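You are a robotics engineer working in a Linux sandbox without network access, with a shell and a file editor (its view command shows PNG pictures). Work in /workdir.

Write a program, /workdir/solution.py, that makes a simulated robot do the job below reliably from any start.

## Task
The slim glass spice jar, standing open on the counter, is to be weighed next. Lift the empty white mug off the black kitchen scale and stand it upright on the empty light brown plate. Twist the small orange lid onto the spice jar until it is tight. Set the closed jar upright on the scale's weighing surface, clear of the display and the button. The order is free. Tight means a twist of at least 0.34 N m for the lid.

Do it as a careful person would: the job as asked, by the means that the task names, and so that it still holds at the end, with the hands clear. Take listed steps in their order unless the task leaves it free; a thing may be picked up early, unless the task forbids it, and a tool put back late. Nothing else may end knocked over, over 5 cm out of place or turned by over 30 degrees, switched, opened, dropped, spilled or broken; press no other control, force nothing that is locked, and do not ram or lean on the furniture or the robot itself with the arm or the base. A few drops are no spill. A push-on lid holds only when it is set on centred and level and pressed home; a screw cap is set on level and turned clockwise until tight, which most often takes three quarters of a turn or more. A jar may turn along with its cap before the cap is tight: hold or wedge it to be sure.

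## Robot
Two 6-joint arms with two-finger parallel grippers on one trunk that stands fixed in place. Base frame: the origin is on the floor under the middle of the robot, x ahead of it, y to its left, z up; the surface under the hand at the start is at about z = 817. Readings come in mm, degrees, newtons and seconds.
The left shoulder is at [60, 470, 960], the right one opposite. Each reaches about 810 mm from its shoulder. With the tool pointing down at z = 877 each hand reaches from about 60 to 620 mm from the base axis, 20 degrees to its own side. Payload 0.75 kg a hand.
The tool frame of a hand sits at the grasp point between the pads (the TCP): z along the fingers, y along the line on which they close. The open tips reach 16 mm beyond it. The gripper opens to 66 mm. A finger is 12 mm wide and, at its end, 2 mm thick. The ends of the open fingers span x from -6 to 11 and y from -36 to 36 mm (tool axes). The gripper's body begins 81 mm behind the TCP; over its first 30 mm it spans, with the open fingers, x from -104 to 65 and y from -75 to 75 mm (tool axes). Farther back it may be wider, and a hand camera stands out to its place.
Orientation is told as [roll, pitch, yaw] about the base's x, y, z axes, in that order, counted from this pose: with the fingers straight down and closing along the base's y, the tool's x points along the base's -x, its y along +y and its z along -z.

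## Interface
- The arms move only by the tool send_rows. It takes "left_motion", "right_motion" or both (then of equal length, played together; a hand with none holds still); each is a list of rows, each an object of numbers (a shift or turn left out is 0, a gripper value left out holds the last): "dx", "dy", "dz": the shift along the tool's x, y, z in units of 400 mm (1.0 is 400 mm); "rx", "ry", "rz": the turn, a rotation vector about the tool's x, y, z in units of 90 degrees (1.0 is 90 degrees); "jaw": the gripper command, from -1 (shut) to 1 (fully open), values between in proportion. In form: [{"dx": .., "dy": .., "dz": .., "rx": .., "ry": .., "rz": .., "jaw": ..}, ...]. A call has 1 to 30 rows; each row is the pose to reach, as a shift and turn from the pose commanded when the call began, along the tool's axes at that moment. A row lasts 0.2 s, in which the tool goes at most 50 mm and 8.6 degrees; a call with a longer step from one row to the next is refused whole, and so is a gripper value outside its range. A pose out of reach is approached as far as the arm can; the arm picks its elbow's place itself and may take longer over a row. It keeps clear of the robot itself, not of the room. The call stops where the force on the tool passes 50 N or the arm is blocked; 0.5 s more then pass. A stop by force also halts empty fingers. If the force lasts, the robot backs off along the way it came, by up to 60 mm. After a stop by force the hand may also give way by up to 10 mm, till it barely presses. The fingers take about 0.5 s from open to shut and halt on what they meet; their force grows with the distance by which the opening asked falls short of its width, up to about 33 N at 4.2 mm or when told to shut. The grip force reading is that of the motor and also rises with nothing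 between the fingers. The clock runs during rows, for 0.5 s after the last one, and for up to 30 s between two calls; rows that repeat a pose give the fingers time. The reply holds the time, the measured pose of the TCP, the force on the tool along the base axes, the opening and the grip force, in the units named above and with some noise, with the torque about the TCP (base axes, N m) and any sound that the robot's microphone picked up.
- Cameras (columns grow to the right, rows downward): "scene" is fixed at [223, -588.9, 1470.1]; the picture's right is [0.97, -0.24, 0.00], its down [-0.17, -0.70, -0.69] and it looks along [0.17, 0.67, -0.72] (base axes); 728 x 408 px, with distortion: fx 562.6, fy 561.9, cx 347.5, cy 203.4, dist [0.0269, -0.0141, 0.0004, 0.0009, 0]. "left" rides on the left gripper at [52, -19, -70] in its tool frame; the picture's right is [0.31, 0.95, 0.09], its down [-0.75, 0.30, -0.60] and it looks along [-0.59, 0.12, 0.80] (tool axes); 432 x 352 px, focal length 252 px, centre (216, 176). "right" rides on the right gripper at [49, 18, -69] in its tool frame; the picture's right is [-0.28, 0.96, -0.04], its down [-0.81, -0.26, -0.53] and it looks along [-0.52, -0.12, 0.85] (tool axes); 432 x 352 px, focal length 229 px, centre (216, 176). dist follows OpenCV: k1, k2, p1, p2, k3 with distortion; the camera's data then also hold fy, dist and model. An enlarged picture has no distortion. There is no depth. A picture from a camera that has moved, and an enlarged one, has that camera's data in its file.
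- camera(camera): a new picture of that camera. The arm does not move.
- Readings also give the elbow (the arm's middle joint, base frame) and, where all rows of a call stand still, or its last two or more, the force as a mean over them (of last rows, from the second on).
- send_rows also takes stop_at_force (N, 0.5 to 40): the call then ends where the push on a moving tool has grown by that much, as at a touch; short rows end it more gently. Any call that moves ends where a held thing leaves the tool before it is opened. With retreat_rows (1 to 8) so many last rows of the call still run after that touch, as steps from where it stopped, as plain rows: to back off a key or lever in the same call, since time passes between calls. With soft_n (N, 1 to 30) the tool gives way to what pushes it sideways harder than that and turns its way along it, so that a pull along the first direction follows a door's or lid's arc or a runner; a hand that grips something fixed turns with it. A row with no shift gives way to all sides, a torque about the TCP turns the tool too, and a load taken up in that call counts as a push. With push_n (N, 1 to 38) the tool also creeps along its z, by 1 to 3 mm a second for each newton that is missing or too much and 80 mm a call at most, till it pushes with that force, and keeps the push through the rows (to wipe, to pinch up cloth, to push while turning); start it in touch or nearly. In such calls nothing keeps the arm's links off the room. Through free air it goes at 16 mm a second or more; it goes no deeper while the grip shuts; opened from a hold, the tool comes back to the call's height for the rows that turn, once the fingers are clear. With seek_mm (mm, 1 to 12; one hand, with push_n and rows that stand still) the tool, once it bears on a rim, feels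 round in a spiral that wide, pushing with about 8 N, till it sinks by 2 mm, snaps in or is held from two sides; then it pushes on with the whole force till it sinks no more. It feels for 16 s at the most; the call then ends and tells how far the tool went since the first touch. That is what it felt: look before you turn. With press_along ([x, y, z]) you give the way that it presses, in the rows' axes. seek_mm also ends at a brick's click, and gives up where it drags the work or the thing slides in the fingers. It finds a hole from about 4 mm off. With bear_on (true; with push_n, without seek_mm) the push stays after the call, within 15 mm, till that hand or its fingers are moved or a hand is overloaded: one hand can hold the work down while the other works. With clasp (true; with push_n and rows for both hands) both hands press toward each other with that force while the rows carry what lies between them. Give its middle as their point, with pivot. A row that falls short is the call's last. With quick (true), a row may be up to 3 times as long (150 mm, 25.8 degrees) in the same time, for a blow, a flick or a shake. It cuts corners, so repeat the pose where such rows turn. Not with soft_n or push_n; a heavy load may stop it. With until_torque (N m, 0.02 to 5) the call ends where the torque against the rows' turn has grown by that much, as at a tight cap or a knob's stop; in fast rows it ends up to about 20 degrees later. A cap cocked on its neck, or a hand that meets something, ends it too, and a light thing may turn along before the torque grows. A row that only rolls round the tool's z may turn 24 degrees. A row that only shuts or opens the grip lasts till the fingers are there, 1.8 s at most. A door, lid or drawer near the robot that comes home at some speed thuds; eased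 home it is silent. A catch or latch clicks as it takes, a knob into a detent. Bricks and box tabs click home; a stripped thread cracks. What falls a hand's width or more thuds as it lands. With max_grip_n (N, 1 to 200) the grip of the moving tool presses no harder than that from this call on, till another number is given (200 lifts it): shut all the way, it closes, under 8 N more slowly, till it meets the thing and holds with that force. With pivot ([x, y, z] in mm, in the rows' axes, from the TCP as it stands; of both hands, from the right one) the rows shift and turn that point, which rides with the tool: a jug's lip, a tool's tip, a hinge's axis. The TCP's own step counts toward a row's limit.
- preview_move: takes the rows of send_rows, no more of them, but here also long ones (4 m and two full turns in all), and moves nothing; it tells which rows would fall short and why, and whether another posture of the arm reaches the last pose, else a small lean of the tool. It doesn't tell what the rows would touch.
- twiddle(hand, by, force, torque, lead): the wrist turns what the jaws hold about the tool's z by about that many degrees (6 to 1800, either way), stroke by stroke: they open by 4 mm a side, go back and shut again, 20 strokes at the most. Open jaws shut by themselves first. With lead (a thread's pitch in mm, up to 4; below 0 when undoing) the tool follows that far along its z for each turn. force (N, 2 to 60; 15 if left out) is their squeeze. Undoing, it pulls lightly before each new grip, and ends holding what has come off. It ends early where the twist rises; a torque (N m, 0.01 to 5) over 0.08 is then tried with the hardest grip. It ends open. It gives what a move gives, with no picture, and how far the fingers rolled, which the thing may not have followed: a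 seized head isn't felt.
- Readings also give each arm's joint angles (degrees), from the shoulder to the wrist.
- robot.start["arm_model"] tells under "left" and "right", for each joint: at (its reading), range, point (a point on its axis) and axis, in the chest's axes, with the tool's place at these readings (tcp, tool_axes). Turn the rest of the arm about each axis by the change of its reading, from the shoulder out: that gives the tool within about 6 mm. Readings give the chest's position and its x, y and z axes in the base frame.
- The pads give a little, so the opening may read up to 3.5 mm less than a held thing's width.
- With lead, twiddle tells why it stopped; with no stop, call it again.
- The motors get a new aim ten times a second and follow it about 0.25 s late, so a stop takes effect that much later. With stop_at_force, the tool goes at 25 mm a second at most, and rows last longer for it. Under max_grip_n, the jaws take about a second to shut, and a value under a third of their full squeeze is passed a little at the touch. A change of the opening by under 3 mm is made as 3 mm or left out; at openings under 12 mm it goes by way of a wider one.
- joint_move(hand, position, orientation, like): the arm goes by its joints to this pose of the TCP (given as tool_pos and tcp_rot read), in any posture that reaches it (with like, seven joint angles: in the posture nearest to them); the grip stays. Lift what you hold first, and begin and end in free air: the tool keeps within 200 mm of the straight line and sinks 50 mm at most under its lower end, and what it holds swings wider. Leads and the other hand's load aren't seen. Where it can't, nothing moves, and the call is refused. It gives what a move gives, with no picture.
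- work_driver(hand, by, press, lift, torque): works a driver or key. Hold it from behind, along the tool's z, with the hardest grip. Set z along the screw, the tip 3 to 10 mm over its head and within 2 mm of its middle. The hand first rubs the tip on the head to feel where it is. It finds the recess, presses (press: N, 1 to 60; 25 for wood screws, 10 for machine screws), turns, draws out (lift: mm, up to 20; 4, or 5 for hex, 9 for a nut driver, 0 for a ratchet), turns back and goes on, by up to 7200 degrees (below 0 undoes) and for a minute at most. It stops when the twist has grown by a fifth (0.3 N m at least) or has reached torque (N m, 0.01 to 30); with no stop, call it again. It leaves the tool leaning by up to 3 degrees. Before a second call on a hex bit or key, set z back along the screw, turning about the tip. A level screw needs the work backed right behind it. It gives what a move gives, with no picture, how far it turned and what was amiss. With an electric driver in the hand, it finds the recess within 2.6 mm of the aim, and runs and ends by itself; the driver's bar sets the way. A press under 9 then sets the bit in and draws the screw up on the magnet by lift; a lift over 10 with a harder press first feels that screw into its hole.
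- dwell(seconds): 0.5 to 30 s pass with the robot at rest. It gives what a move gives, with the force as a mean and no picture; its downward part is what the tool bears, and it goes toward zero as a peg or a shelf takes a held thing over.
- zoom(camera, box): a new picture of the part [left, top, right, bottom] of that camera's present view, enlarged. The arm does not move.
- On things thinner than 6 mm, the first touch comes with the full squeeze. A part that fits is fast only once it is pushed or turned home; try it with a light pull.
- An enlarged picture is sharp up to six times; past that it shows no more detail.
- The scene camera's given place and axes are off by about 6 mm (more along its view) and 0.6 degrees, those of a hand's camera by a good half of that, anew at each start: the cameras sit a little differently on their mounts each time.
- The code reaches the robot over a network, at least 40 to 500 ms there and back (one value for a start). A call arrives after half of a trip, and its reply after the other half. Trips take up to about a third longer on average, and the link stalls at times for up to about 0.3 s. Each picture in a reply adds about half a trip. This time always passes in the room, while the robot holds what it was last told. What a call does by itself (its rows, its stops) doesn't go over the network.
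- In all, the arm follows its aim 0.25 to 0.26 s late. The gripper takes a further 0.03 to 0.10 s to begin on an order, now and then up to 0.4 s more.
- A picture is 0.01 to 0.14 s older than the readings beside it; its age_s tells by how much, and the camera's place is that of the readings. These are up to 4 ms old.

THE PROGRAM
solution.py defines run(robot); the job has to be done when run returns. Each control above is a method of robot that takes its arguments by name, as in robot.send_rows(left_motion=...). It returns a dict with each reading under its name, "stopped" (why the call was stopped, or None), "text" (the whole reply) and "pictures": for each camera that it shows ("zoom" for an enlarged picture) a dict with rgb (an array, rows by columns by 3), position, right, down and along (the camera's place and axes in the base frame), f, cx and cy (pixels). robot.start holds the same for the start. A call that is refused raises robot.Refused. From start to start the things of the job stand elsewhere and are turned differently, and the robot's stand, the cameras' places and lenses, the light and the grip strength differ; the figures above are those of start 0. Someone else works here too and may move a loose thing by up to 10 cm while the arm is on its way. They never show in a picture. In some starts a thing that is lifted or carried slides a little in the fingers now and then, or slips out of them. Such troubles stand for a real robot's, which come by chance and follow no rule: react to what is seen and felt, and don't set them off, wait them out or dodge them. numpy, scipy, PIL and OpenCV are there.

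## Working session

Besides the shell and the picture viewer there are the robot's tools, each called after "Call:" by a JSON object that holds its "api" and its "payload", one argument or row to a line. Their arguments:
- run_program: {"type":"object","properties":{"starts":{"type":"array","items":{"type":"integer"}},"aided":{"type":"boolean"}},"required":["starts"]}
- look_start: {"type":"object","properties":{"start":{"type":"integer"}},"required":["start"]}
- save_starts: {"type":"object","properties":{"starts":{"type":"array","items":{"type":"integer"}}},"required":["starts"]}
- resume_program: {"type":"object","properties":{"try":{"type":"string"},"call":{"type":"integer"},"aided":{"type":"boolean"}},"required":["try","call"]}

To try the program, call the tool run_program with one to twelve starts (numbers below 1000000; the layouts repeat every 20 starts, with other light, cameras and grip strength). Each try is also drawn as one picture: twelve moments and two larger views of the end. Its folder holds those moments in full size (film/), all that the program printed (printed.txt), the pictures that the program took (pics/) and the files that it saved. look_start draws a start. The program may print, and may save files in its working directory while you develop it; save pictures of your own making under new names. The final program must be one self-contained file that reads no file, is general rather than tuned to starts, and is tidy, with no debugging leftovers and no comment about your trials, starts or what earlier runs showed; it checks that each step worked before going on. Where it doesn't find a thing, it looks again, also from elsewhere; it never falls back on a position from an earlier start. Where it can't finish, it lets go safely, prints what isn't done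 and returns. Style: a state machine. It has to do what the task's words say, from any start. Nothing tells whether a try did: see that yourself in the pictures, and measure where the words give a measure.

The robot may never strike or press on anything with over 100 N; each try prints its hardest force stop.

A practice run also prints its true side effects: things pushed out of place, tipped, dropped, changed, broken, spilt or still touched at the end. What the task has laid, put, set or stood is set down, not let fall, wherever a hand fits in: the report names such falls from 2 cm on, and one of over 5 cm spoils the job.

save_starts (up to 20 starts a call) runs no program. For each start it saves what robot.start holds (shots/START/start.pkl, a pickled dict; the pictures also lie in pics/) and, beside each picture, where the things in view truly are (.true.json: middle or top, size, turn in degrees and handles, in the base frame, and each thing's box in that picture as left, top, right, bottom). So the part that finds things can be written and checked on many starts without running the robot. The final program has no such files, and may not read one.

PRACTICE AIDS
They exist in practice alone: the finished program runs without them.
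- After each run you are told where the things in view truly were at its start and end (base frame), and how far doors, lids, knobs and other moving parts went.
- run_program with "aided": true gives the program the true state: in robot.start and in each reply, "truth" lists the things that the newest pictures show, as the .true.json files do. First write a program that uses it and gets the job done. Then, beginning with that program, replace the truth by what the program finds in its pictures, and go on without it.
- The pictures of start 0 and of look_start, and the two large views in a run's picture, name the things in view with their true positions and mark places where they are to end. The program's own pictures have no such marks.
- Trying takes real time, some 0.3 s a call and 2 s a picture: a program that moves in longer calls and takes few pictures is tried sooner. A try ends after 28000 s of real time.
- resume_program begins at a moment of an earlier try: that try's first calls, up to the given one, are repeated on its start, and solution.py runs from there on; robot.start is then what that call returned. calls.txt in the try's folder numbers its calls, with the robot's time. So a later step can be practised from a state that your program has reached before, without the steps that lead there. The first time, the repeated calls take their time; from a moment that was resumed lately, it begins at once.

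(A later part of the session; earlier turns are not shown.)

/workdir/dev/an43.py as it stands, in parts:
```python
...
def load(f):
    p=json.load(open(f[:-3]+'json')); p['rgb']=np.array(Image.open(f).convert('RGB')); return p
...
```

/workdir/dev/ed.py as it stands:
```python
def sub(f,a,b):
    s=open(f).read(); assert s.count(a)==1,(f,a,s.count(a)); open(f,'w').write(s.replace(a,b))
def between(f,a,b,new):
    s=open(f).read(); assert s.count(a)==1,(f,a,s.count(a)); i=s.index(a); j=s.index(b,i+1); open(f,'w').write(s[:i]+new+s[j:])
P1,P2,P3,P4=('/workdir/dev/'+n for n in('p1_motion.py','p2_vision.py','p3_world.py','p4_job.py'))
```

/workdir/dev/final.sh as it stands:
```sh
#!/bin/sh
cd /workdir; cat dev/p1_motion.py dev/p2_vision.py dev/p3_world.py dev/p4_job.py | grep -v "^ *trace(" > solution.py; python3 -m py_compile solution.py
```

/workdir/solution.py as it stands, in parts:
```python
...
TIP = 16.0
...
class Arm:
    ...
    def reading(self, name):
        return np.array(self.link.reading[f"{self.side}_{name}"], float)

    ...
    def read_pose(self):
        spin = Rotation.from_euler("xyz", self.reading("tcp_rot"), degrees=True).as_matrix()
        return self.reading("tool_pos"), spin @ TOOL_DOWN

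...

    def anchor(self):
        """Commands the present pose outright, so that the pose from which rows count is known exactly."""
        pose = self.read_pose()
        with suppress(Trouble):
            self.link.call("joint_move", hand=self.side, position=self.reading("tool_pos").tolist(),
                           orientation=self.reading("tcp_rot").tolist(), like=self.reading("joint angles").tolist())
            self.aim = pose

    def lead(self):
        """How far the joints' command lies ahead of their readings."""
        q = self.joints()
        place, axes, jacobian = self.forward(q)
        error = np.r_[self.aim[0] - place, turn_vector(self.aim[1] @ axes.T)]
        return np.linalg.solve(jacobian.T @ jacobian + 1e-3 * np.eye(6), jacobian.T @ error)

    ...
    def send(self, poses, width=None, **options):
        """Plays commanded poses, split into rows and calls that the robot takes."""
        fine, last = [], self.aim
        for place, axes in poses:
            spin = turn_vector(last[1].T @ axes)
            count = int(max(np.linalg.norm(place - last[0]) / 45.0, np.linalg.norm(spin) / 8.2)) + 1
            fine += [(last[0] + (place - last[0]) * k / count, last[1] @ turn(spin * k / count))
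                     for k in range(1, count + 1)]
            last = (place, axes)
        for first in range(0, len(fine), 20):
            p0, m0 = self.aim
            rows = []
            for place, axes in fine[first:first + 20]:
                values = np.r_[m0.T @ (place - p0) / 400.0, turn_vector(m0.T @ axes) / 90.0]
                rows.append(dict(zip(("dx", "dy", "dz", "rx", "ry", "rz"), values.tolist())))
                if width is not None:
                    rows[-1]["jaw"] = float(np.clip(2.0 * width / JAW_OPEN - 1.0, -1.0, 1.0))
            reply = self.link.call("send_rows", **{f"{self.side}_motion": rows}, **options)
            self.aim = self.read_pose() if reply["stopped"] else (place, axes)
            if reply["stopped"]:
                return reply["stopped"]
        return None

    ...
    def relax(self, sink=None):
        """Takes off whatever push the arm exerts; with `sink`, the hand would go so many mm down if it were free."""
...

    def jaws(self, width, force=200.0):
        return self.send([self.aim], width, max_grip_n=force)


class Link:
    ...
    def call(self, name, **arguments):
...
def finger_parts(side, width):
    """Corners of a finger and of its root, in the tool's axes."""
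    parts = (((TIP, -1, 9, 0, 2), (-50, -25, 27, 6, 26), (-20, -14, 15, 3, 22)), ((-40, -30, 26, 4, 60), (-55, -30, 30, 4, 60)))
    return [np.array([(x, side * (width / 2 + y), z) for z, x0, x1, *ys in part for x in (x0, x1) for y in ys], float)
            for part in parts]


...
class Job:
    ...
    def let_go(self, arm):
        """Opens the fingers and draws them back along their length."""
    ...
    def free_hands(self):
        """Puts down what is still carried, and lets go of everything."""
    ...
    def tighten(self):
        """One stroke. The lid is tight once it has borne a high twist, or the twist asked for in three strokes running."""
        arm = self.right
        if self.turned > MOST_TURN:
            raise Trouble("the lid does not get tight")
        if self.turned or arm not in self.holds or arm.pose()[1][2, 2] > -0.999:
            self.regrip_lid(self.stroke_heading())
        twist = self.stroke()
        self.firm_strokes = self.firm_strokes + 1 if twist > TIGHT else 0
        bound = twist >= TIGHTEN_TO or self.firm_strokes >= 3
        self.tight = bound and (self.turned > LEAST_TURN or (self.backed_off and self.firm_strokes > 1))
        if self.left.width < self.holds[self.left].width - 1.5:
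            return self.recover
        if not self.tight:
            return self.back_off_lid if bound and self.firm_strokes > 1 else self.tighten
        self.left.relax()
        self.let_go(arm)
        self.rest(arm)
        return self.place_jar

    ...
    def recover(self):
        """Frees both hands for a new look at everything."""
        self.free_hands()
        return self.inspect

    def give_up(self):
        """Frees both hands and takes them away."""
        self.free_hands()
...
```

Call:
{"api": "resume_program", "payload": {
  "try": "029_start76",
  "call": 178
}}

```text
start 76: the program ran to its end; ended at 287 s after 9 calls; force stops 0; side effects: none; picture: runs/030_start76/film.png
truly, at the start (base frame, mm): enamel mug middle [448.0, -2.0, 878.0], turned 85.0 degrees; plate top [422.0, 193.0, 829.0], turned -76.0 degrees; spice jar middle [347.0, -152.0, 870.0], turned 86.0 degrees; kitchen scale pan top [447.0, -17.0, 838.0], turned -95.0 degrees; kitchen scale tare button middle [338.0, -63.0, 839.0], slid to -0.0 (shut 0.0, open 2.0); kitchen scale middle [429.0, -16.0, 829.0], turned -95.0 degrees; plate middle [422.0, 193.0, 832.0], turned -76.0 degrees; lid middle [499.0, -267.0, 829.0], turned 64.0 degrees; enamel mug middle [607.0, -289.0, 860.0], turned 146.0 degrees; teaspoon middle [622.0, -124.0, 827.0], turned 93.0 degrees
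truly, at the end (base frame, mm): enamel mug middle [418.0, 206.0, 869.0], turned 88.0 degrees; plate top [422.0, 193.0, 829.0], turned -76.0 degrees; spice jar middle [342.0, -160.0, 870.0], turned 97.0 degrees; kitchen scale pan top [447.0, -17.0, 838.0], turned -95.0 degrees; lid middle [342.0, -160.0, 915.0], turned 171.0 degrees; kitchen scale tare button middle [338.0, -63.0, 839.0], slid to -0.0 (shut 0.0, open 2.0); kitchen scale middle [429.0, -16.0, 829.0], turned -95.0 degrees; teaspoon middle [622.0, -124.0, 827.0], turned 93.0 degrees; plate middle [422.0, 193.0, 832.0], turned -76.0 degrees; enamel mug middle [607.0, -289.0, 860.0], turned 146.0 degrees; enamel mug middle [603.0, -414.0, 860.0], turned -144.0 degrees; utensil drawer middle [516.0, -214.0, 636.0], slid to 0.0 (shut 0.0, open 380.0); dish brush middle [310.0, -737.0, 840.0], turned 89.0 degrees; toaster browning dial middle [702.0, -165.0, 858.0], turned to 100.0 degrees (shut 0.0, open 250.0); toaster cancel button middle [710.0, -106.0, 858.0], slid to -0.0 (shut 0.0, open 2.0)
truly, parts that move: kitchen scale tare button slides from 0 (shut) to 2 (open) mm: -0 at the start, -0 to -0 on the way, -0 at the end; toaster browning dial turns from 0 (shut) to 250 (open) degrees: 100 at the start, 100 to 100 on the way, 100 at the end; toaster cancel button slides from 0 (shut) to 2 (open) mm: -0 at the start, -0 to -0 on the way, -0 at the end; toaster lever slides from 0 (shut) to 76 (open) mm: -0 at the start, -0 to -0 on the way, -0 at the end; kettle switch turns from 0 (shut) to 14 (open) degrees: 0 at the start, 0 to 0 on the way, 0 at the end; utensil drawer slides from 0 (shut) to 380 (open) mm: 0 at the start, 0 to 0 on the way, 0 at the end; timer dial turns from 0 (shut) to 355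 (open) degrees: 0 at the start, 0 to 0 on the way, 0 at the end
after stop [-1.   0.2 17.7] [ 0.3 -0.9 17.1] [ 0.   0.6 18. ] [ 0.7  1.  17.5]
anchor moved [-0.2  0.5 -3.5]
after anchor [-1.   0.3  1.4] [-0.2  0.3  1.3] [ 0.8 -0.   0.4] [0.9 0.6 0.9]
```

```bash
cd /workdir; sh dev/final.sh
```

```text
(no output)
```

```bash
cd /workdir/dev; cat > e11.py <<'E'
from ed import *
between(P1,'    def anchor(self','    def lead(self','''    def anchor(self):
        """Starts afresh: commands the present pose outright, so that the pose from which rows count is known exactly."""
        self.aim, self.slack_learnt = self.read_pose(), np.zeros((2, 6))
        with suppress(Trouble):
            self.link.call("joint_move", hand=self.side, position=self.reading("tool_pos").tolist(),
                           orientation=self.reading("tcp_rot").tolist(), like=self.reading("joint angles").tolist())

''')
sub(P1,'''            self.aim = self.read_pose() if reply["stopped"] else (place, axes)
            if reply["stopped"]:
''','''            self.aim = place, axes
            if reply["stopped"]:
                self.anchor()
''')
sub(P4,'''        self.free_hands()
        return self.inspect
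''','''        self.free_hands()
        self.left.anchor()
        self.right.anchor()
        return self.inspect
''')
E
python3 e11.py; cd ..; sh dev/final.sh; awk 'length>125{print FILENAME": "FNR": "length": "$0}' dev/p[1-4]*.py; grep -n "trace(" solution.py | head; wc -l solution.py
```

```text
dev/p3_world.py: 20: 128:     parts = (((TIP, -1, 9, 0, 2), (-50, -25, 27, 6, 26), (-20, -14, 15, 3, 22)), ((-40, -30, 26, 4, 60), (-55, -30, 30, 4, 60)))
dev/p3_world.py: 82: 126:     """Red minus blue as a share of the brightness, on arcs (radius, height) of a fitted thing; 0 degrees faces the camera."""
dev/p4_job.py: 400: 127:         """Turns the lid on, slowly and not far once it gets stiff, and gives the highest twist beyond the wrist's friction."""
337:    def trace(self, points, tangents):
479:        self.pixels, normals = view.trace(points, tangents @ self.axes.T)
554:            pixels, normals = view.trace(points, tangents @ axes.T)
741:        return np.sqrt(np.trace(slopes[3:] @ self.covariance[np.ix_(offsets, offsets)] @ slopes[3:].T) / 3)
908:            near = min(8.0 + 3.0 * np.sqrt(np.trace(self.doubt(view, around))), 120.0)
1554 solution.py
```

```bash
cd /workdir/dev; cat > e12.py <<'E'
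from ed import *
sub(P3,'''    parts = (((TIP, -1, 9, 0, 2), (-50, -25, 27, 6, 26), (-20, -14, 15, 3, 22)), ((-40, -30, 26, 4, 60), (-55, -30, 30, 4, 60)))
''','''    finger = ((TIP, -1, 9, 0, 2), (-50, -25, 27, 6, 26), (-20, -14, 15, 3, 22))
    root = ((-40, -30, 26, 4, 60), (-55, -30, 30, 4, 60))
''')
sub(P3,"            for part in parts]","            for part in (finger, root)]")
sub(P3,'Red minus blue as a share of the brightness, on arcs (radius, height) of a fitted thing; 0 degrees faces the camera.','Red minus blue over brightness, on arcs (radius, height) of a fitted thing; 0 degrees faces the camera.')
sub(P4,"Turns the lid on, slowly and not far once it gets stiff, and gives the highest twist beyond the wrist's friction.","Turns the lid on, slowly and not far once it gets stiff, and gives the highest twist beyond friction.")
E
python3 e12.py; cd ..; sh dev/final.sh; awk 'length>125' solution.py | wc -l; md5sum solution.py
```

```text
0
bfbb56f2fa224773fb73b7de0369dfe0  solution.py
```

Call:
{"api": "run_program", "payload": {
  "starts": [120,121,122,123,124,125,126,127,128,129]
}}

```text
start 120: the program ran to its end; ended at 247 s after 196 calls; force stops 0; side effects: none; picture: runs/031_start120/film.png
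truly, at the start (base frame, mm): enamel mug middle [462.0, 23.0, 875.0], turned 89.0 degrees; plate top [423.0, 279.0, 825.0], turned -76.0 degrees; spice jar middle [377.0, -167.0, 867.0], turned -56.0 degrees; kitchen scale pan top [461.0, 8.0, 835.0], turned -91.0 degrees; kitchen scale tare button middle [357.0, -46.0, 836.0], slid to -0.0 (shut 0.0, open 2.0); kitchen scale middle [444.0, 8.0, 826.0], turned -91.0 degrees; lid middle [497.0, -238.0, 826.0], turned 61.0 degrees; plate middle [423.0, 279.0, 828.0], turned -76.0 degrees; enamel mug middle [636.0, -253.0, 857.0], turned 150.0 degrees; teaspoon middle [653.0, -84.0, 824.0], turned 124.0 degrees; enamel mug middle [641.0, -378.0, 857.0], turned -140.0 degrees; toaster browning dial middle [723.0, -123.0, 855.0], turned to 100.0 degrees (shut 0.0, open 250.0); toaster cancel button middle [727.0, -63.0, 855.0], slid to -0.0 (shut 0.0, open 2.0); utensil drawer middle [541.0, -184.0, 633.0], slid to 0.0 (shut 0.0, open 380.0)
truly, at the end (base frame, mm): enamel mug middle [430.0, 288.0, 865.0], turned 85.0 degrees; spice jar middle [469.0, 6.0, 885.0], turned -55.0 degrees; kitchen scale pan top [462.0, 8.0, 835.0], turned -91.0 degrees; plate middle [426.0, 277.0, 828.0], turned -76.0 degrees; kitchen scale tare button middle [357.0, -46.0, 836.0], slid to -0.0 (shut 0.0, open 2.0); lid middle [469.0, 6.0, 929.0], turned 163.0 degrees; measuring jug middle [610.0, 481.0, 889.0], turned -34.0 degrees; kitchen scale middle [444.0, 8.0, 826.0], turned -91.0 degrees; enamel mug middle [641.0, -378.0, 857.0], turned -140.0 degrees; enamel mug middle [636.0, -253.0, 857.0], turned 150.0 degrees
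truly, parts that move: kitchen scale tare button slides from 0 (shut) to 2 (open) mm: -0 at the start, -0 to -0 on the way, -0 at the end; toaster browning dial turns from 0 (shut) to 250 (open) degrees: 100 at the start, 100 to 100 on the way, 100 at the end; toaster cancel button slides from 0 (shut) to 2 (open) mm: -0 at the start, -0 to -0 on the way, -0 at the end; utensil drawer slides from 0 (shut) to 380 (open) mm: 0 at the start, 0 to 0 on the way, 0 at the end; toaster lever slides from 0 (shut) to 76 (open) mm: -0 at the start, -0 to -0 on the way, -0 at the end; kettle switch turns from 0 (shut) to 14 (open) degrees: 0 at the start, 0 to 0 on the way, 0 at the end; timer dial turns from 0 (shut) to 355 (open) degrees: 0 at the start, 0 to 0 on the way, 0 at the end; right hob knob turns from 0 (shut) to 175 (open) degrees: 0 at the start, 0 to 0 on the way, 0 at the end
The job is done.

start 121: the program ran to its end; ended at 306 s after 206 calls; force stops 0; side effects: none; picture: runs/031_start121/film.png
truly, at the start (base frame, mm): enamel mug middle [431.0, 58.0, 871.0], turned 107.0 degrees; plate top [429.0, 298.0, 822.0], turned 84.0 degrees; spice jar middle [386.0, -122.0, 863.0], turned -92.0 degrees; kitchen scale tare button middle [353.0, -40.0, 832.0], slid to -0.0 (shut 0.0, open 2.0); kitchen scale middle [418.0, 38.0, 822.0], turned -73.0 degrees; lid middle [463.0, -171.0, 822.0], turned 137.0 degrees; plate middle [429.0, 298.0, 825.0], turned 84.0 degrees; teaspoon middle [621.0, -69.0, 820.0], turned 123.0 degrees; enamel mug middle [649.0, -212.0, 853.0], turned 154.0 degrees
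truly, at the end (base frame, mm): enamel mug middle [424.0, 311.0, 862.0], turned 108.0 degrees; spice jar middle [440.0, 40.0, 881.0], turned -99.0 degrees; kitchen scale pan top [435.0, 44.0, 831.0], turned -73.0 degrees; plate middle [429.0, 298.0, 825.0], turned 84.0 degrees; lid middle [440.0, 40.0, 925.0], turned -145.0 degrees; kitchen scale tare button middle [353.0, -40.0, 832.0], slid to -0.0 (shut 0.0, open 2.0); dish brush middle [385.0, -669.0, 832.0], turned 89.0 degrees; kitchen scale middle [418.0, 38.0, 822.0], turned -73.0 degrees; measuring jug middle [579.0, 541.0, 885.0], turned -27.0 degrees; enamel mug middle [662.0, -337.0, 853.0], turned -136.0 degrees
truly, parts that move: kitchen scale tare button slides from 0 (shut) to 2 (open) mm: -0 at the start, -0 to -0 on the way, -0 at the end; toaster browning dial turns from 0 (shut) to 250 (open) degrees: 100 at the start, 100 to 100 on the way, 100 at the end; toaster cancel button slides from 0 (shut) to 2 (open) mm: -0 at the start, -0 to -0 on the way, -0 at the end; utensil drawer slides from 0 (shut) to 380 (open) mm: 0 at the start, 0 to 0 on the way, 0 at the end; toaster lever slides from 0 (shut) to 76 (open) mm: -0 at the start, -0 to -0 on the way, -0 at the end; kettle switch turns from 0 (shut) to 14 (open) degrees: 0 at the start, 0 to 0 on the way, 0 at the end; timer dial turns from 0 (shut) to 355 (open) degrees: 0 at the start, 0 to 0 on the way, 0 at the end; right hob knob turns from 0 (shut) to 175 (open) degrees: 0 at the start, 0 to 0 on the way, 0 at the end
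The job is done.

start 122: the program ran to its end; ended at 315 s after 219 calls; force stops 0; side effects: none; picture: runs/031_start122/film.png
truly, at the start (base frame, mm): enamel mug middle [431.0, 98.0, 883.0], turned 100.0 degrees; plate top [450.0, 285.0, 833.0], turned -108.0 degrees; spice jar middle [332.0, -99.0, 875.0], turned 40.0 degrees; kitchen scale pan top [433.0, 83.0, 843.0], turned -80.0 degrees; kitchen scale tare button middle [340.0, 11.0, 844.0], slid to -0.0 (shut 0.0, open 2.0); kitchen scale middle [415.0, 80.0, 834.0], turned -80.0 degrees; lid middle [423.0, -79.0, 834.0], turned 126.0 degrees; plate middle [450.0, 285.0, 836.0], turned -108.0 degrees; teaspoon middle [572.0, -43.0, 832.0], turned 46.0 degrees
truly, at the end (base frame, mm): enamel mug middle [449.0, 298.0, 873.0], turned 100.0 degrees; plate top [452.0, 284.0, 833.0], turned -108.0 degrees; spice jar middle [435.0, 81.0, 893.0], turned 40.0 degrees; kitchen scale pan top [433.0, 83.0, 843.0], turned -80.0 degrees; plate middle [452.0, 284.0, 836.0], turned -108.0 degrees; dish brush middle [421.0, -558.0, 844.0], turned 108.0 degrees; lid middle [435.0, 81.0, 937.0], turned -143.0 degrees; kitchen scale middle [415.0, 80.0, 834.0], turned -80.0 degrees; kitchen scale tare button middle [340.0, 11.0, 844.0], slid to -0.0 (shut 0.0, open 2.0); enamel mug middle [654.0, -262.0, 865.0], turned -133.0 degrees
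truly, parts that move: kitchen scale tare button slides from 0 (shut) to 2 (open) mm: -0 at the start, -0 to -0 on the way, -0 at the end; toaster browning dial turns from 0 (shut) to 250 (open) degrees: 100 at the start, 100 to 100 on the way, 100 at the end; toaster cancel button slides from 0 (shut) to 2 (open) mm: -0 at the start, -0 to -0 on the way, -0 at the end; utensil drawer slides from 0 (shut) to 380 (open) mm: 0 at the start, 0 to 0 on the way, 0 at the end; kettle switch turns from 0 (shut) to 14 (open) degrees: 0 at the start, 0 to 0 on the way, 0 at the end; timer dial turns from 0 (shut) to 355 (open) degrees: 0 at the start, 0 to 0 on the way, 0 at the end; toaster lever slides from 0 (shut) to 76 (open) mm: -0 at the start, -0 to -0 on the way, -0 at the end
The job is done.

start 123: the program ran to its end; ended at 312 s after 236 calls; force stops 0; side effects: none; picture: runs/031_start123/film.png
truly, at the start (base frame, mm): enamel mug middle [442.0, -50.0, 885.0], turned 75.0 degrees; plate top [533.0, 205.0, 836.0], turned -117.0 degrees; spice jar middle [330.0, -174.0, 877.0], turned -164.0 degrees; kitchen scale middle [421.0, -60.0, 836.0], turned -105.0 degrees; kitchen scale tare button middle [323.0, -91.0, 846.0], slid to -0.0 (shut 0.0, open 2.0); lid middle [434.0, -245.0, 836.0], turned 125.0 degrees; plate middle [533.0, 205.0, 839.0], turned -117.0 degrees; enamel mug middle [601.0, -295.0, 867.0], turned 146.0 degrees; enamel mug middle [597.0, -420.0, 867.0], turned -144.0 degrees; teaspoon middle [587.0, -174.0, 834.0], turned 45.0 degrees; toaster browning dial middle [696.0, -171.0, 865.0], turned to 100.0 degrees (shut 0.0, open 250.0); toaster cancel button middle [704.0, -112.0, 865.0], slid to -0.0 (shut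 0.0, open 2.0); dish brush middle [306.0, -671.0, 847.0], turned 75.0 degrees
truly, at the end (base frame, mm): enamel mug middle [539.0, 213.0, 876.0], turned 74.0 degrees; plate top [533.0, 205.0, 836.0], turned -117.0 degrees; spice jar middle [437.0, -65.0, 895.0], turned -167.0 degrees; kitchen scale pan top [438.0, -65.0, 845.0], turned -105.0 degrees; kitchen scale tare button middle [323.0, -91.0, 846.0], slid to -0.0 (shut 0.0, open 2.0); lid middle [437.0, -65.0, 940.0], turned 149.0 degrees; dish brush middle [306.0, -671.0, 847.0], turned 75.0 degrees; plate middle [533.0, 205.0, 839.0], turned -117.0 degrees; kitchen scale middle [421.0, -60.0, 836.0], turned -105.0 degrees; enamel mug middle [601.0, -295.0, 867.0], turned 146.0 degrees; enamel mug middle [597.0, -420.0, 867.0], turned -144.0 degrees; teaspoon middle [587.0, -174.0, 834.0], turned 45.0 degrees
truly, parts that move: kitchen scale tare button slides from 0 (shut) to 2 (open) mm: -0 at the start, -0 to -0 on the way, -0 at the end; toaster browning dial turns from 0 (shut) to 250 (open) degrees: 100 at the start, 100 to 100 on the way, 100 at the end; toaster cancel button slides from 0 (shut) to 2 (open) mm: -0 at the start, -0 to -0 on the way, -0 at the end; toaster lever slides from 0 (shut) to 76 (open) mm: -0 at the start, -0 to -0 on the way, -0 at the end; kettle switch turns from 0 (shut) to 14 (open) degrees: 0 at the start, 0 to 0 on the way, 0 at the end; kettle lid turns from 0 (shut) to 82 (open) degrees: -0 at the start, -0 to -0 on the way, -0 at the end; timer dial turns from 0 (shut) to 355 (open) degrees: 0 at the start, 0 to 0 on the way, 0 at the end; utensil drawer slides from 0 (shut) to 380 (open) mm: 0 at the start, 0 to 0 on the way, 0 at the end
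The job is done.

start 124: the program ran to its end; ended at 285 s after 209 calls; force stops 0; side effects: none; picture: runs/031_start124/film.png
truly, at the start (base frame, mm): enamel mug middle [427.0, 40.0, 869.0], turned 82.0 degrees; plate top [444.0, 279.0, 820.0], turned 176.0 degrees; spice jar middle [308.0, -101.0, 861.0], turned 17.0 degrees; kitchen scale pan top [425.0, 25.0, 829.0], turned -98.0 degrees; lid middle [409.0, -105.0, 820.0], turned 53.0 degrees; kitchen scale tare button middle [315.0, -16.0, 830.0], slid to -0.0 (shut 0.0, open 2.0); kitchen scale middle [407.0, 27.0, 820.0], turned -98.0 degrees; plate middle [444.0, 279.0, 823.0], turned 176.0 degrees; teaspoon middle [584.0, -66.0, 818.0], turned 144.0 degrees; enamel mug middle [577.0, -217.0, 851.0], turned 146.0 degrees; enamel mug middle [574.0, -342.0, 851.0], turned -144.0 degrees; toaster browning dial middle [673.0, -93.0, 849.0], turned to 100.0 degrees (shut 0.0, open 250.0); toaster cancel button middle [680.0, -34.0, 849.0], slid to -0.0 (shut 0.0, open 2.0)
truly, at the end (base frame, mm): enamel mug middle [446.0, 288.0, 860.0], turned 84.0 degrees; plate top [444.0, 279.0, 820.0], turned 176.0 degrees; spice jar middle [425.0, 24.0, 879.0], turned 12.0 degrees; kitchen scale pan top [425.0, 25.0, 829.0], turned -98.0 degrees; plate middle [444.0, 279.0, 823.0], turned 176.0 degrees; dish brush middle [273.0, -610.0, 830.0], turned 93.0 degrees; lid middle [425.0, 24.0, 923.0], turned -96.0 degrees; enamel mug middle [574.0, -342.0, 851.0], turned -144.0 degrees; kitchen scale tare button middle [315.0, -16.0, 830.0], slid to -0.0 (shut 0.0, open 2.0); kitchen scale middle [407.0, 27.0, 820.0], turned -98.0 degrees; enamel mug middle [577.0, -217.0, 851.0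], turned 146.0 degrees
truly, parts that move: kitchen scale tare button slides from 0 (shut) to 2 (open) mm: -0 at the start, -0 to -0 on the way, -0 at the end; toaster browning dial turns from 0 (shut) to 250 (open) degrees: 100 at the start, 100 to 100 on the way, 100 at the end; toaster cancel button slides from 0 (shut) to 2 (open) mm: -0 at the start, -0 to -0 on the way, -0 at the end; toaster lever slides from 0 (shut) to 76 (open) mm: -0 at the start, -0 to -0 on the way, -0 at the end; kettle switch turns from 0 (shut) to 14 (open) degrees: 0 at the start, 0 to 0 on the way, 0 at the end; timer dial turns from 0 (shut) to 355 (open) degrees: 0 at the start, 0 to 0 on the way, 0 at the end; utensil drawer slides from 0 (shut) to 380 (open) mm: 0 at the start, 0 to 0 on the way, 0 at the end
The job is done.

start 125: the program ran to its end; ended at 315 s after 220 calls; force stops 0; side effects: none; picture: runs/031_start125/film.png
truly, at the start (base frame, mm): enamel mug middle [442.0, 47.0, 869.0], turned 85.0 degrees; plate top [488.0, 231.0, 819.0], turned -95.0 degrees; spice jar middle [370.0, -100.0, 861.0], turned -108.0 degrees; kitchen scale tare button middle [333.0, -14.0, 830.0], slid to -0.0 (shut 0.0, open 2.0); kitchen scale middle [423.0, 34.0, 820.0], turned -95.0 degrees; plate middle [488.0, 231.0, 822.0], turned -95.0 degrees; lid middle [476.0, -189.0, 820.0], turned 33.0 degrees; teaspoon middle [595.0, -99.0, 818.0], turned 46.0 degrees; enamel mug middle [609.0, -224.0, 851.0], turned 148.0 degrees; enamel mug middle [609.0, -349.0, 851.0], turned -142.0 degrees; toaster cancel button middle [708.0, -38.0, 849.0], slid to -0.0 (shut 0.0, open 2.0)
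truly, at the end (base frame, mm): enamel mug middle [491.0, 243.0, 859.0], turned 84.0 degrees; plate top [488.0, 231.0, 819.0], turned -95.0 degrees; spice jar middle [449.0, 28.0, 879.0], turned -118.0 degrees; kitchen scale pan top [441.0, 32.0, 829.0], turned -95.0 degrees; plate middle [488.0, 231.0, 822.0], turned -95.0 degrees; dish brush middle [336.0, -646.0, 830.0], turned 94.0 degrees; lid middle [449.0, 28.0, 923.0], turned 139.0 degrees; kitchen scale tare button middle [333.0, -14.0, 830.0], slid to -0.0 (shut 0.0, open 2.0); kitchen scale middle [423.0, 34.0, 820.0], turned -95.0 degrees; enamel mug middle [609.0, -349.0, 851.0], turned -142.0 degrees; measuring jug middle [593.0, 535.0, 883.0], turned -64.0 degrees; enamel mug middle [609.0, -224.0, 851.0], turned 148.0 degrees
truly, parts that move: kitchen scale tare button slides from 0 (shut) to 2 (open) mm: -0 at the start, -0 to -0 on the way, -0 at the end; toaster cancel button slides from 0 (shut) to 2 (open) mm: -0 at the start, -0 to -0 on the way, -0 at the end; toaster browning dial turns from 0 (shut) to 250 (open) degrees: 100 at the start, 100 to 100 on the way, 100 at the end; toaster lever slides from 0 (shut) to 76 (open) mm: -0 at the start, -0 to -0 on the way, -0 at the end; kettle switch turns from 0 (shut) to 14 (open) degrees: 0 at the start, 0 to 0 on the way, 0 at the end; utensil drawer slides from 0 (shut) to 380 (open) mm: 0 at the start, 0 to 0 on the way, 0 at the end; kettle lid turns from 0 (shut) to 82 (open) degrees: -0 at the start, -0 to -0 on the way, -0 at the end; timer dial turns from 0 (shut) to 355 (open) degrees: 0 at the start, 0 to 0 on the way, 0 at the end
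The job is done.

start 126: the program ran to its end; ended at 267 s after 205 calls; force stops 0; side effects: none; picture: runs/031_start126/film.png
truly, at the start (base frame, mm): enamel mug middle [442.0, 88.0, 880.0], turned 91.0 degrees; plate top [491.0, 293.0, 831.0], turned 144.0 degrees; spice jar middle [355.0, -80.0, 872.0], turned -92.0 degrees; kitchen scale pan top [443.0, 73.0, 840.0], turned -89.0 degrees; kitchen scale tare button middle [339.0, 17.0, 841.0], slid to -0.0 (shut 0.0, open 2.0); kitchen scale middle [425.0, 73.0, 831.0], turned -89.0 degrees; lid middle [530.0, -108.0, 831.0], turned 113.0 degrees; enamel mug middle [637.0, -153.0, 862.0], turned 156.0 degrees; plate middle [491.0, 293.0, 834.0], turned 144.0 degrees; teaspoon middle [633.0, -6.0, 829.0], turned 57.0 degrees; enamel mug middle [656.0, -276.0, 862.0], turned -134.0 degrees; toaster browning dial middle [709.0, -14.0, 860.0], turned to 100.0 degrees (shut 0.0, open 250.0)
truly, at the end (base frame, mm): enamel mug middle [491.0, 305.0, 871.0], turned 89.0 degrees; plate top [491.0, 292.0, 831.0], turned 144.0 degrees; spice jar middle [444.0, 72.0, 890.0], turned -91.0 degrees; kitchen scale pan top [443.0, 73.0, 840.0], turned -89.0 degrees; plate middle [491.0, 292.0, 834.0], turned 144.0 degrees; lid middle [444.0, 72.0, 935.0], turned -108.0 degrees; dish brush middle [398.0, -629.0, 842.0], turned 94.0 degrees; kitchen scale middle [425.0, 73.0, 831.0], turned -89.0 degrees; kitchen scale tare button middle [339.0, 17.0, 841.0], slid to -0.0 (shut 0.0, open 2.0); measuring jug middle [505.0, 614.0, 895.0], turned -39.0 degrees; enamel mug middle [656.0, -276.0, 862.0], turned -134.0 degrees
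truly, parts that move: kitchen scale tare button slides from 0 (shut) to 2 (open) mm: -0 at the start, -0 to -0 on the way, -0 at the end; toaster browning dial turns from 0 (shut) to 250 (open) degrees: 100 at the start, 100 to 100 on the way, 100 at the end; utensil drawer slides from 0 (shut) to 380 (open) mm: 0 at the start, 0 to 0 on the way, 0 at the end; kettle switch turns from 0 (shut) to 14 (open) degrees: 0 at the start, 0 to 0 on the way, 0 at the end; kettle lid turns from 0 (shut) to 82 (open) degrees: -0 at the start, -0 to -0 on the way, -0 at the end; toaster cancel button slides from 0 (shut) to 2 (open) mm: -0 at the start, -0 to -0 on the way, -0 at the end; timer dial turns from 0 (shut) to 355 (open) degrees: 0 at the start, 0 to 0 on the way, 0 at the end; toaster lever slides from 0 (shut) to 76 (open) mm: -0 at the start, -0 to -0 on the way, -0 at the end
The job is done.

start 127: the program ran to its end; ended at 269 s after 197 calls; force stops 0; side effects: none; picture: runs/031_start127/film.png
truly, at the start (base frame, mm): enamel mug middle [462.0, -6.0, 868.0], turned 83.0 degrees; plate top [432.0, 222.0, 819.0], turned -25.0 degrees; spice jar middle [361.0, -141.0, 860.0], turned 149.0 degrees; kitchen scale tare button middle [351.0, -63.0, 829.0], slid to -0.0 (shut 0.0, open 2.0); lid middle [461.0, -182.0, 819.0], turned 107.0 degrees; kitchen scale middle [443.0, -19.0, 819.0], turned -97.0 degrees; plate middle [432.0, 222.0, 822.0], turned -25.0 degrees; teaspoon middle [601.0, -98.0, 817.0], turned 101.0 degrees; enamel mug middle [644.0, -233.0, 850.0], turned 152.0 degrees; enamel mug middle [653.0, -358.0, 850.0], turned -138.0 degrees
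truly, at the end (base frame, mm): enamel mug middle [434.0, 236.0, 859.0], turned 82.0 degrees; plate top [432.0, 222.0, 819.0], turned -25.0 degrees; spice jar middle [460.0, -21.0, 878.0], turned 149.0 degrees; kitchen scale pan top [460.0, -21.0, 828.0], turned -97.0 degrees; plate middle [432.0, 222.0, 822.0], turned -25.0 degrees; kitchen scale tare button middle [351.0, -63.0, 829.0], slid to -0.0 (shut 0.0, open 2.0); dish brush middle [389.0, -647.0, 830.0], turned 93.0 degrees; lid middle [460.0, -21.0, 922.0], turned 168.0 degrees; kitchen scale middle [443.0, -19.0, 819.0], turned -97.0 degrees; enamel mug middle [653.0, -358.0, 850.0], turned -138.0 degrees; enamel mug middle [644.0, -233.0, 850.0], turned 152.0 degrees
truly, parts that move: kitchen scale tare button slides from 0 (shut) to 2 (open) mm: -0 at the start, -0 to -0 on the way, -0 at the end; toaster browning dial turns from 0 (shut) to 250 (open) degrees: 100 at the start, 100 to 100 on the way, 100 at the end; toaster cancel button slides from 0 (shut) to 2 (open) mm: -0 at the start, -0 to -0 on the way, -0 at the end; toaster lever slides from 0 (shut) to 76 (open) mm: -0 at the start, -0 to -0 on the way, -0 at the end; utensil drawer slides from 0 (shut) to 380 (open) mm: 0 at the start, 0 to 0 on the way, 0 at the end; timer dial turns from 0 (shut) to 355 (open) degrees: 0 at the start, 0 to 0 on the way, 0 at the end; kettle switch turns from 0 (shut) to 14 (open) degrees: 0 at the start, 0 to 0 on the way, 0 at the end; kettle lid turns from 0 (shut) to 82 (open) degrees: -0 at the start, -0 to -0 on the way, -0 at the end
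The job is done.

start 128: the program ran to its end; ended at 229 s after 187 calls; force stops 0; side effects: none; picture: runs/031_start128/film.png
truly, at the start (base frame, mm): enamel mug middle [477.0, -31.0, 885.0], turned 68.0 degrees; plate top [560.0, 154.0, 836.0], turned -5.0 degrees; spice jar middle [385.0, -185.0, 877.0], turned 66.0 degrees; kitchen scale tare button middle [354.0, -57.0, 846.0], slid to -0.0 (shut 0.0, open 2.0); kitchen scale middle [455.0, -38.0, 836.0], turned -112.0 degrees; plate middle [560.0, 154.0, 839.0], turned -5.0 degrees; lid middle [550.0, -227.0, 836.0], turned 119.0 degrees
truly, at the end (base frame, mm): enamel mug middle [570.0, 165.0, 876.0], turned 70.0 degrees; spice jar middle [470.0, -44.0, 895.0], turned 69.0 degrees; kitchen scale pan top [471.0, -45.0, 845.0], turned -112.0 degrees; kitchen scale tare button middle [354.0, -57.0, 846.0], slid to -0.0 (shut 0.0, open 2.0); lid middle [470.0, -44.0, 940.0], turned -134.0 degrees; plate middle [560.0, 154.0, 839.0], turned -5.0 degrees; kitchen scale middle [455.0, -38.0, 836.0], turned -112.0 degrees; enamel mug middle [646.0, -309.0, 867.0], turned 145.0 degrees; enamel mug middle [641.0, -434.0, 867.0], turned -145.0 degrees
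truly, parts that move: kitchen scale tare button slides from 0 (shut) to 2 (open) mm: -0 at the start, -0 to -0 on the way, -0 at the end; toaster browning dial turns from 0 (shut) to 250 (open) degrees: 100 at the start, 100 to 100 on the way, 100 at the end; toaster cancel button slides from 0 (shut) to 2 (open) mm: -0 at the start, -0 to -0 on the way, -0 at the end; utensil drawer slides from 0 (shut) to 380 (open) mm: 0 at the start, 0 to 0 on the way, 0 at the end; toaster lever slides from 0 (shut) to 76 (open) mm: -0 at the start, -0 to -0 on the way, -0 at the end; kettle switch turns from 0 (shut) to 14 (open) degrees: 0 at the start, 0 to 0 on the way, 0 at the end; timer dial turns from 0 (shut) to 355 (open) degrees: 0 at the start, 0 to 0 on the way, 0 at the end; right hob knob turns from 0 (shut) to 175 (open) degrees: 0 at the start, 0 to 0 on the way, 0 at the end
The job is done.

start 129: the program ran to its end; ended at 288 s after 240 calls; force stops 0; side effects: none; picture: runs/031_start129/film.png
truly, at the start (base frame, mm): enamel mug middle [444.0, 27.0, 880.0], turned 84.0 degrees; plate top [373.0, 296.0, 831.0], turned 170.0 degrees; spice jar middle [392.0, -138.0, 872.0], turned -1.0 degrees; kitchen scale pan top [443.0, 12.0, 840.0], turned -96.0 degrees; kitchen scale middle [425.0, 14.0, 831.0], turned -96.0 degrees; lid middle [543.0, -134.0, 831.0], turned 52.0 degrees; plate middle [373.0, 296.0, 834.0], turned 170.0 degrees; enamel mug middle [645.0, -236.0, 862.0], turned 153.0 degrees; teaspoon middle [637.0, -61.0, 829.0], turned 151.0 degrees; enamel mug middle [656.0, -360.0, 862.0], turned -137.0 degrees; toaster browning dial middle [726.0, -102.0, 860.0], turned to 100.0 degrees (shut 0.0, open 250.0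); toaster cancel button middle [727.0, -42.0, 860.0], slid to -0.0 (shut 0.0, open 2.0); utensil drawer middle [546.0, -171.0, 638.0], slid to 0.0 (shut 0.0, open 380.0)
truly, at the end (base frame, mm): enamel mug middle [375.0, 303.0, 871.0], turned 82.0 degrees; spice jar middle [451.0, 4.0, 890.0], turned -3.0 degrees; kitchen scale pan top [443.0, 12.0, 840.0], turned -96.0 degrees; plate middle [373.0, 296.0, 834.0], turned 170.0 degrees; measuring jug middle [550.0, 508.0, 895.0], turned -37.0 degrees; kitchen scale tare button middle [334.0, -33.0, 841.0], slid to -0.0 (shut 0.0, open 2.0); dish brush middle [409.0, -660.0, 842.0], turned 94.0 degrees; lid middle [451.0, 4.0, 935.0], turned -139.0 degrees; kitchen scale middle [425.0, 14.0, 831.0], turned -96.0 degrees; enamel mug middle [656.0, -360.0, 862.0], turned -137.0 degrees
truly, parts that move: toaster browning dial turns from 0 (shut) to 250 (open) degrees: 100 at the start, 100 to 100 on the way, 100 at the end; toaster cancel button slides from 0 (shut) to 2 (open) mm: -0 at the start, -0 to -0 on the way, -0 at the end; utensil drawer slides from 0 (shut) to 380 (open) mm: 0 at the start, 0 to 0 on the way, 0 at the end; toaster lever slides from 0 (shut) to 76 (open) mm: -0 at the start, -0 to -0 on the way, -0 at the end; kettle switch turns from 0 (shut) to 14 (open) degrees: 0 at the start, 0 to 0 on the way, 0 at the end; kitchen scale tare button slides from 0 (shut) to 2 (open) mm: -0 at the start, -0 to -0 on the way, -0 at the end; timer dial turns from 0 (shut) to 355 (open) degrees: 0 at the start, 0 to 0 on the way, 0 at the end
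The job is done.
```

```bash
cd /workdir/dev; export OMP_NUM_THREADS=1; cat > an48.py <<'E'
# per final-build run: camera heights while the mug and the jar are carried (a rise means a slide), and the last look at the scale
import sys,glob,json,os,cv2,numpy as np
ims=[]
for d in sorted(glob.glob('/workdir/runs/%s_start*'%sys.argv[1])):
    fs=sorted(glob.glob(d+'/pics/*.png')); runs=[[]]
    for f in fs:
        if f.endswith('left.png'): runs[-1].append(f)
        elif runs[-1]: runs.append([])
    z=lambda f:json.load(open(f[:-3]+'json'))['position'][2]
    n=lambda f:int(os.path.basename(f)[:3])
    k=max(range(1,len(runs)-(not runs[-1])),key=lambda k:n(runs[k][0])-n(runs[k-1][-1]))
    mug=[r for r in runs[:k] if len(r)>7][0]
    print(d[-3:],'mug',*['%.0f'%(z(f)-z(mug[-1])) for f in mug[5:]],'| jar',*['%.0f'%(z(f)-z(runs[k-1][-1])) for f in runs[k]])
    im=cv2.resize(cv2.imread(runs[k+1][0]),None,fx=.8,fy=.8); cv2.putText(im,d[-3:],(2,14),0,.5,(0,255,255),2); ims.append(im)
while len(ims)%5: ims.append(ims[0]*0)
cv2.imwrite('/workdir/tmp/v.png',np.vstack([np.hstack(ims[i:i+5]) for i in range(0,len(ims),5)]))
E
python3 an48.py 031
```

```text
120 mug -5 -3 -4 -1 -1 -1 -2 -2 -1 -1 0 | jar 28 28 30 30 32 24 32 31
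121 mug -3 -0 -1 -1 -0 0 0 0 0 -0 0 | jar 34 34 34 34 35 35 35 34
122 mug -1 1 0 -0 1 0 0 0 0 | jar 29 31 32 30 32 32 32 32 32
123 mug -2 -2 -3 1 1 1 1 0 1 0 | jar 26 25 25 26 25 26 25
124 mug 32 -14 -7 -6 -7 -0 -1 0 0 1 -0 0 0 | jar 34 32 34 33 33 32 32 32
125 mug -3 -3 -0 0 0 -1 0 -0 0 | jar 29 29 32 32 32 32 32
126 mug -2 -0 -0 -1 -0 1 0 0 1 0 | jar 31 31 32 33 33 32 33 32
127 mug -1 -2 -0 0 0 -0 -0 -0 -0 0 | jar 29 32 32 31 31 31 31
128 mug 1 1 2 1 1 1 1 2 0 | jar 30 29 29 30 30 31 31
129 mug -10 -2 -8 -9 -3 -6 -7 -6 -5 -0 0 0 1 0 -0 0 0 | jar 32 25 26 27 26 26 27
```

View /workdir/tmp/v.png

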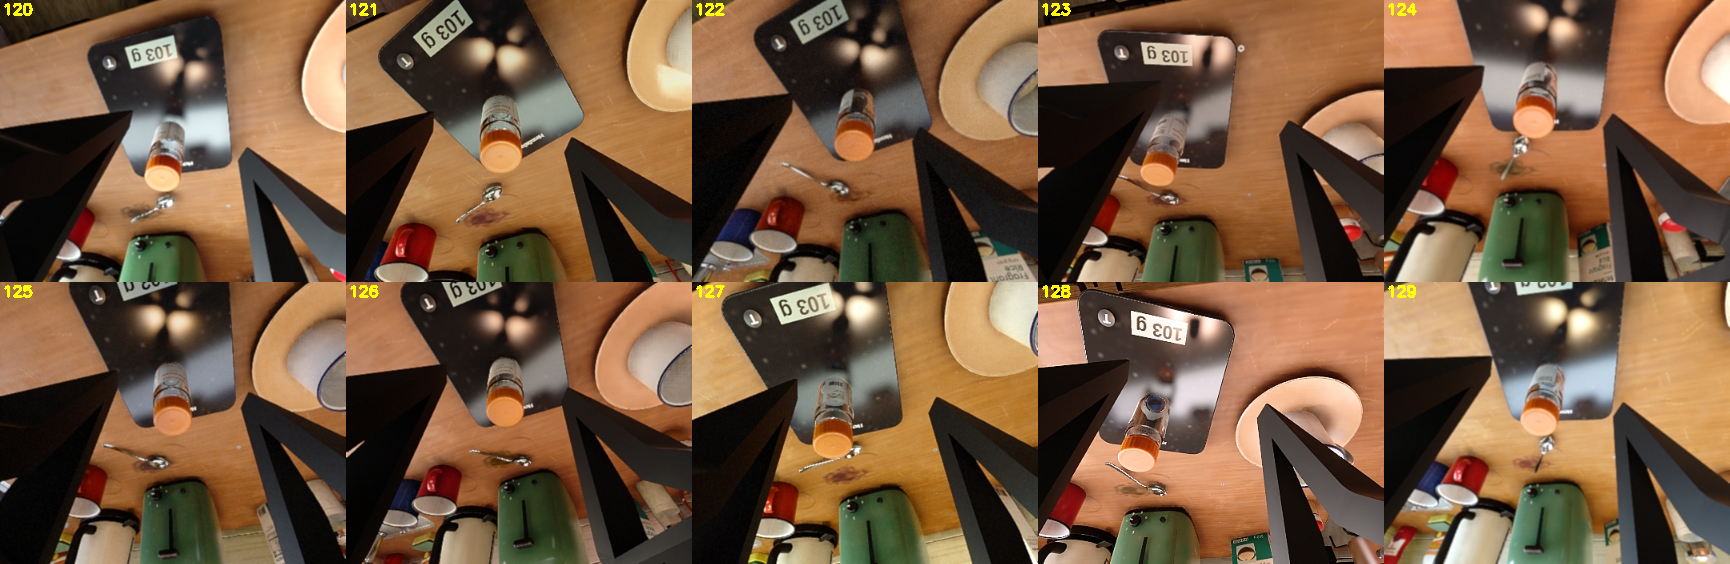

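View /workdir/runs/031_start127/film.png

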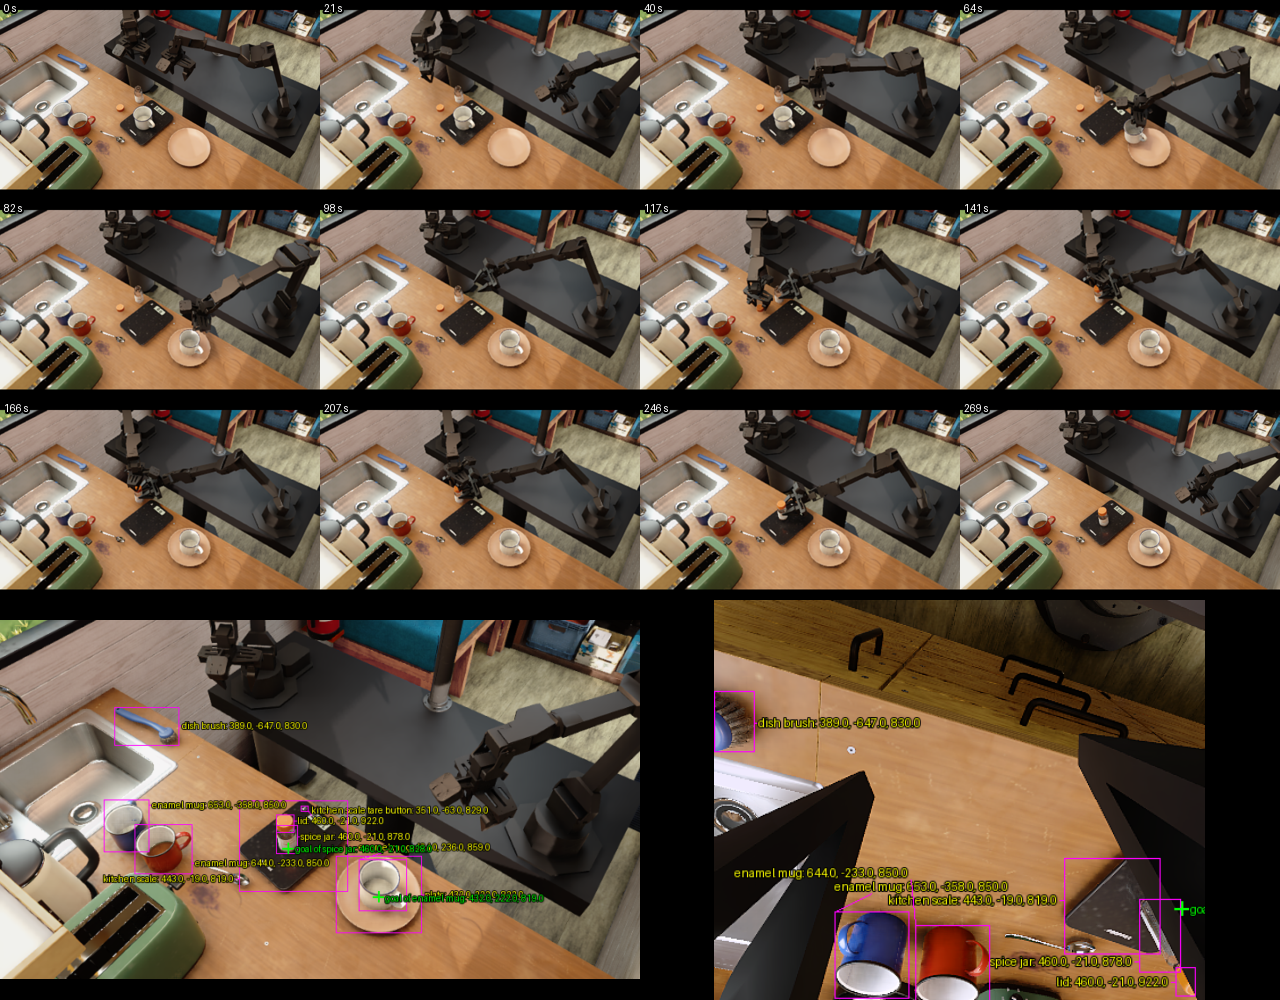

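```bash
cd /workdir/dev; cat > e13.py <<'E'
from ed import *
sub(P4,'''        self.left.relax()
        self.let_go(arm)
''','''        print(f"The lid is tight: it bore {twist:.2f} N m after {self.turned:.0f} degrees.")
        self.left.relax()
        self.let_go(arm)
''')
sub(P1,'''    def jaws(self, width, force=200.0):
        return self.send([self.aim], width, max_grip_n=force)
''','''    def jaws(self, width):
        """Sets the opening; the fingers shut with their full squeeze."""
        self.send([self.aim], width, max_grip_n=200.0)
''')
E
python3 e13.py; cd ..; sh dev/final.sh; grep -n "jaws(" solution.py; python3 - <<'E'
import ast,re,collections
s=open('/workdir/solution.py').read(); t=ast.parse(s)
c=collections.Counter(re.findall(r'[A-Za-z_]\w*',s))
names={n.name for n in ast.walk(t) if isinstance(n,(ast.FunctionDef,ast.ClassDef))}|{n.id for n in ast.walk(t) if isinstance(n,ast.Name) and isinstance(n.ctx,ast.Store)}|{n.attr for n in ast.walk(t) if isinstance(n,ast.Attribute) and isinstance(n.ctx,ast.Store)}
print('used once:',[n for n in names if c[n]<2])
for f in ast.walk(t):
    if isinstance(f,ast.FunctionDef):
        st={n.id for n in ast.walk(f) if isinstance(n,ast.Name) and isinstance(n.ctx,ast.Store)}|{a.arg for a in f.args.args}
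        ld={n.id for n in ast.walk(f) if isinstance(n,ast.Name) and isinstance(n.ctx,ast.Load)}
        if st-ld-{'_','self'}: print('unused in',f.name,st-ld-{'_','self'})
E
grep -n "#" solution.py | cut -c1-140; grep -n "open(\|pickle\|truth\|print(" solution.py | cut -c1-140; awk 'length>125' solution.py | wc -l; md5sum solution.py
```

```text
281:    def jaws(self, width):
1131:        arm.jaws(0)
1207:        arm.jaws(min(arm.width + 22, JAW_OPEN))
1210:        arm.jaws(JAW_OPEN)
1337:            arm.jaws(52)
used once: []
1021:    # Moving and looking
1099:                # Glass can be too faint to show; the scale beside the jar then vouches for the camera.
1126:    # Holding
1164:                # Hanging lower, it may have run against something, so it draws back as it rises.
1236:    # Grips and goals
1292:    # Working the lid
1347:    # States
1016:                print(f"{state.__name__}: {trouble}")
1019:        print("Not done: " + "; ".join(self.undone()) if self.undone() else "The job is done.")
1518:        print(f"The lid is tight: it bore {twist:.2f} N m after {self.turned:.0f} degrees.")
0
79d429e2aa7a916d5920b2f850bc9c74  solution.py
```

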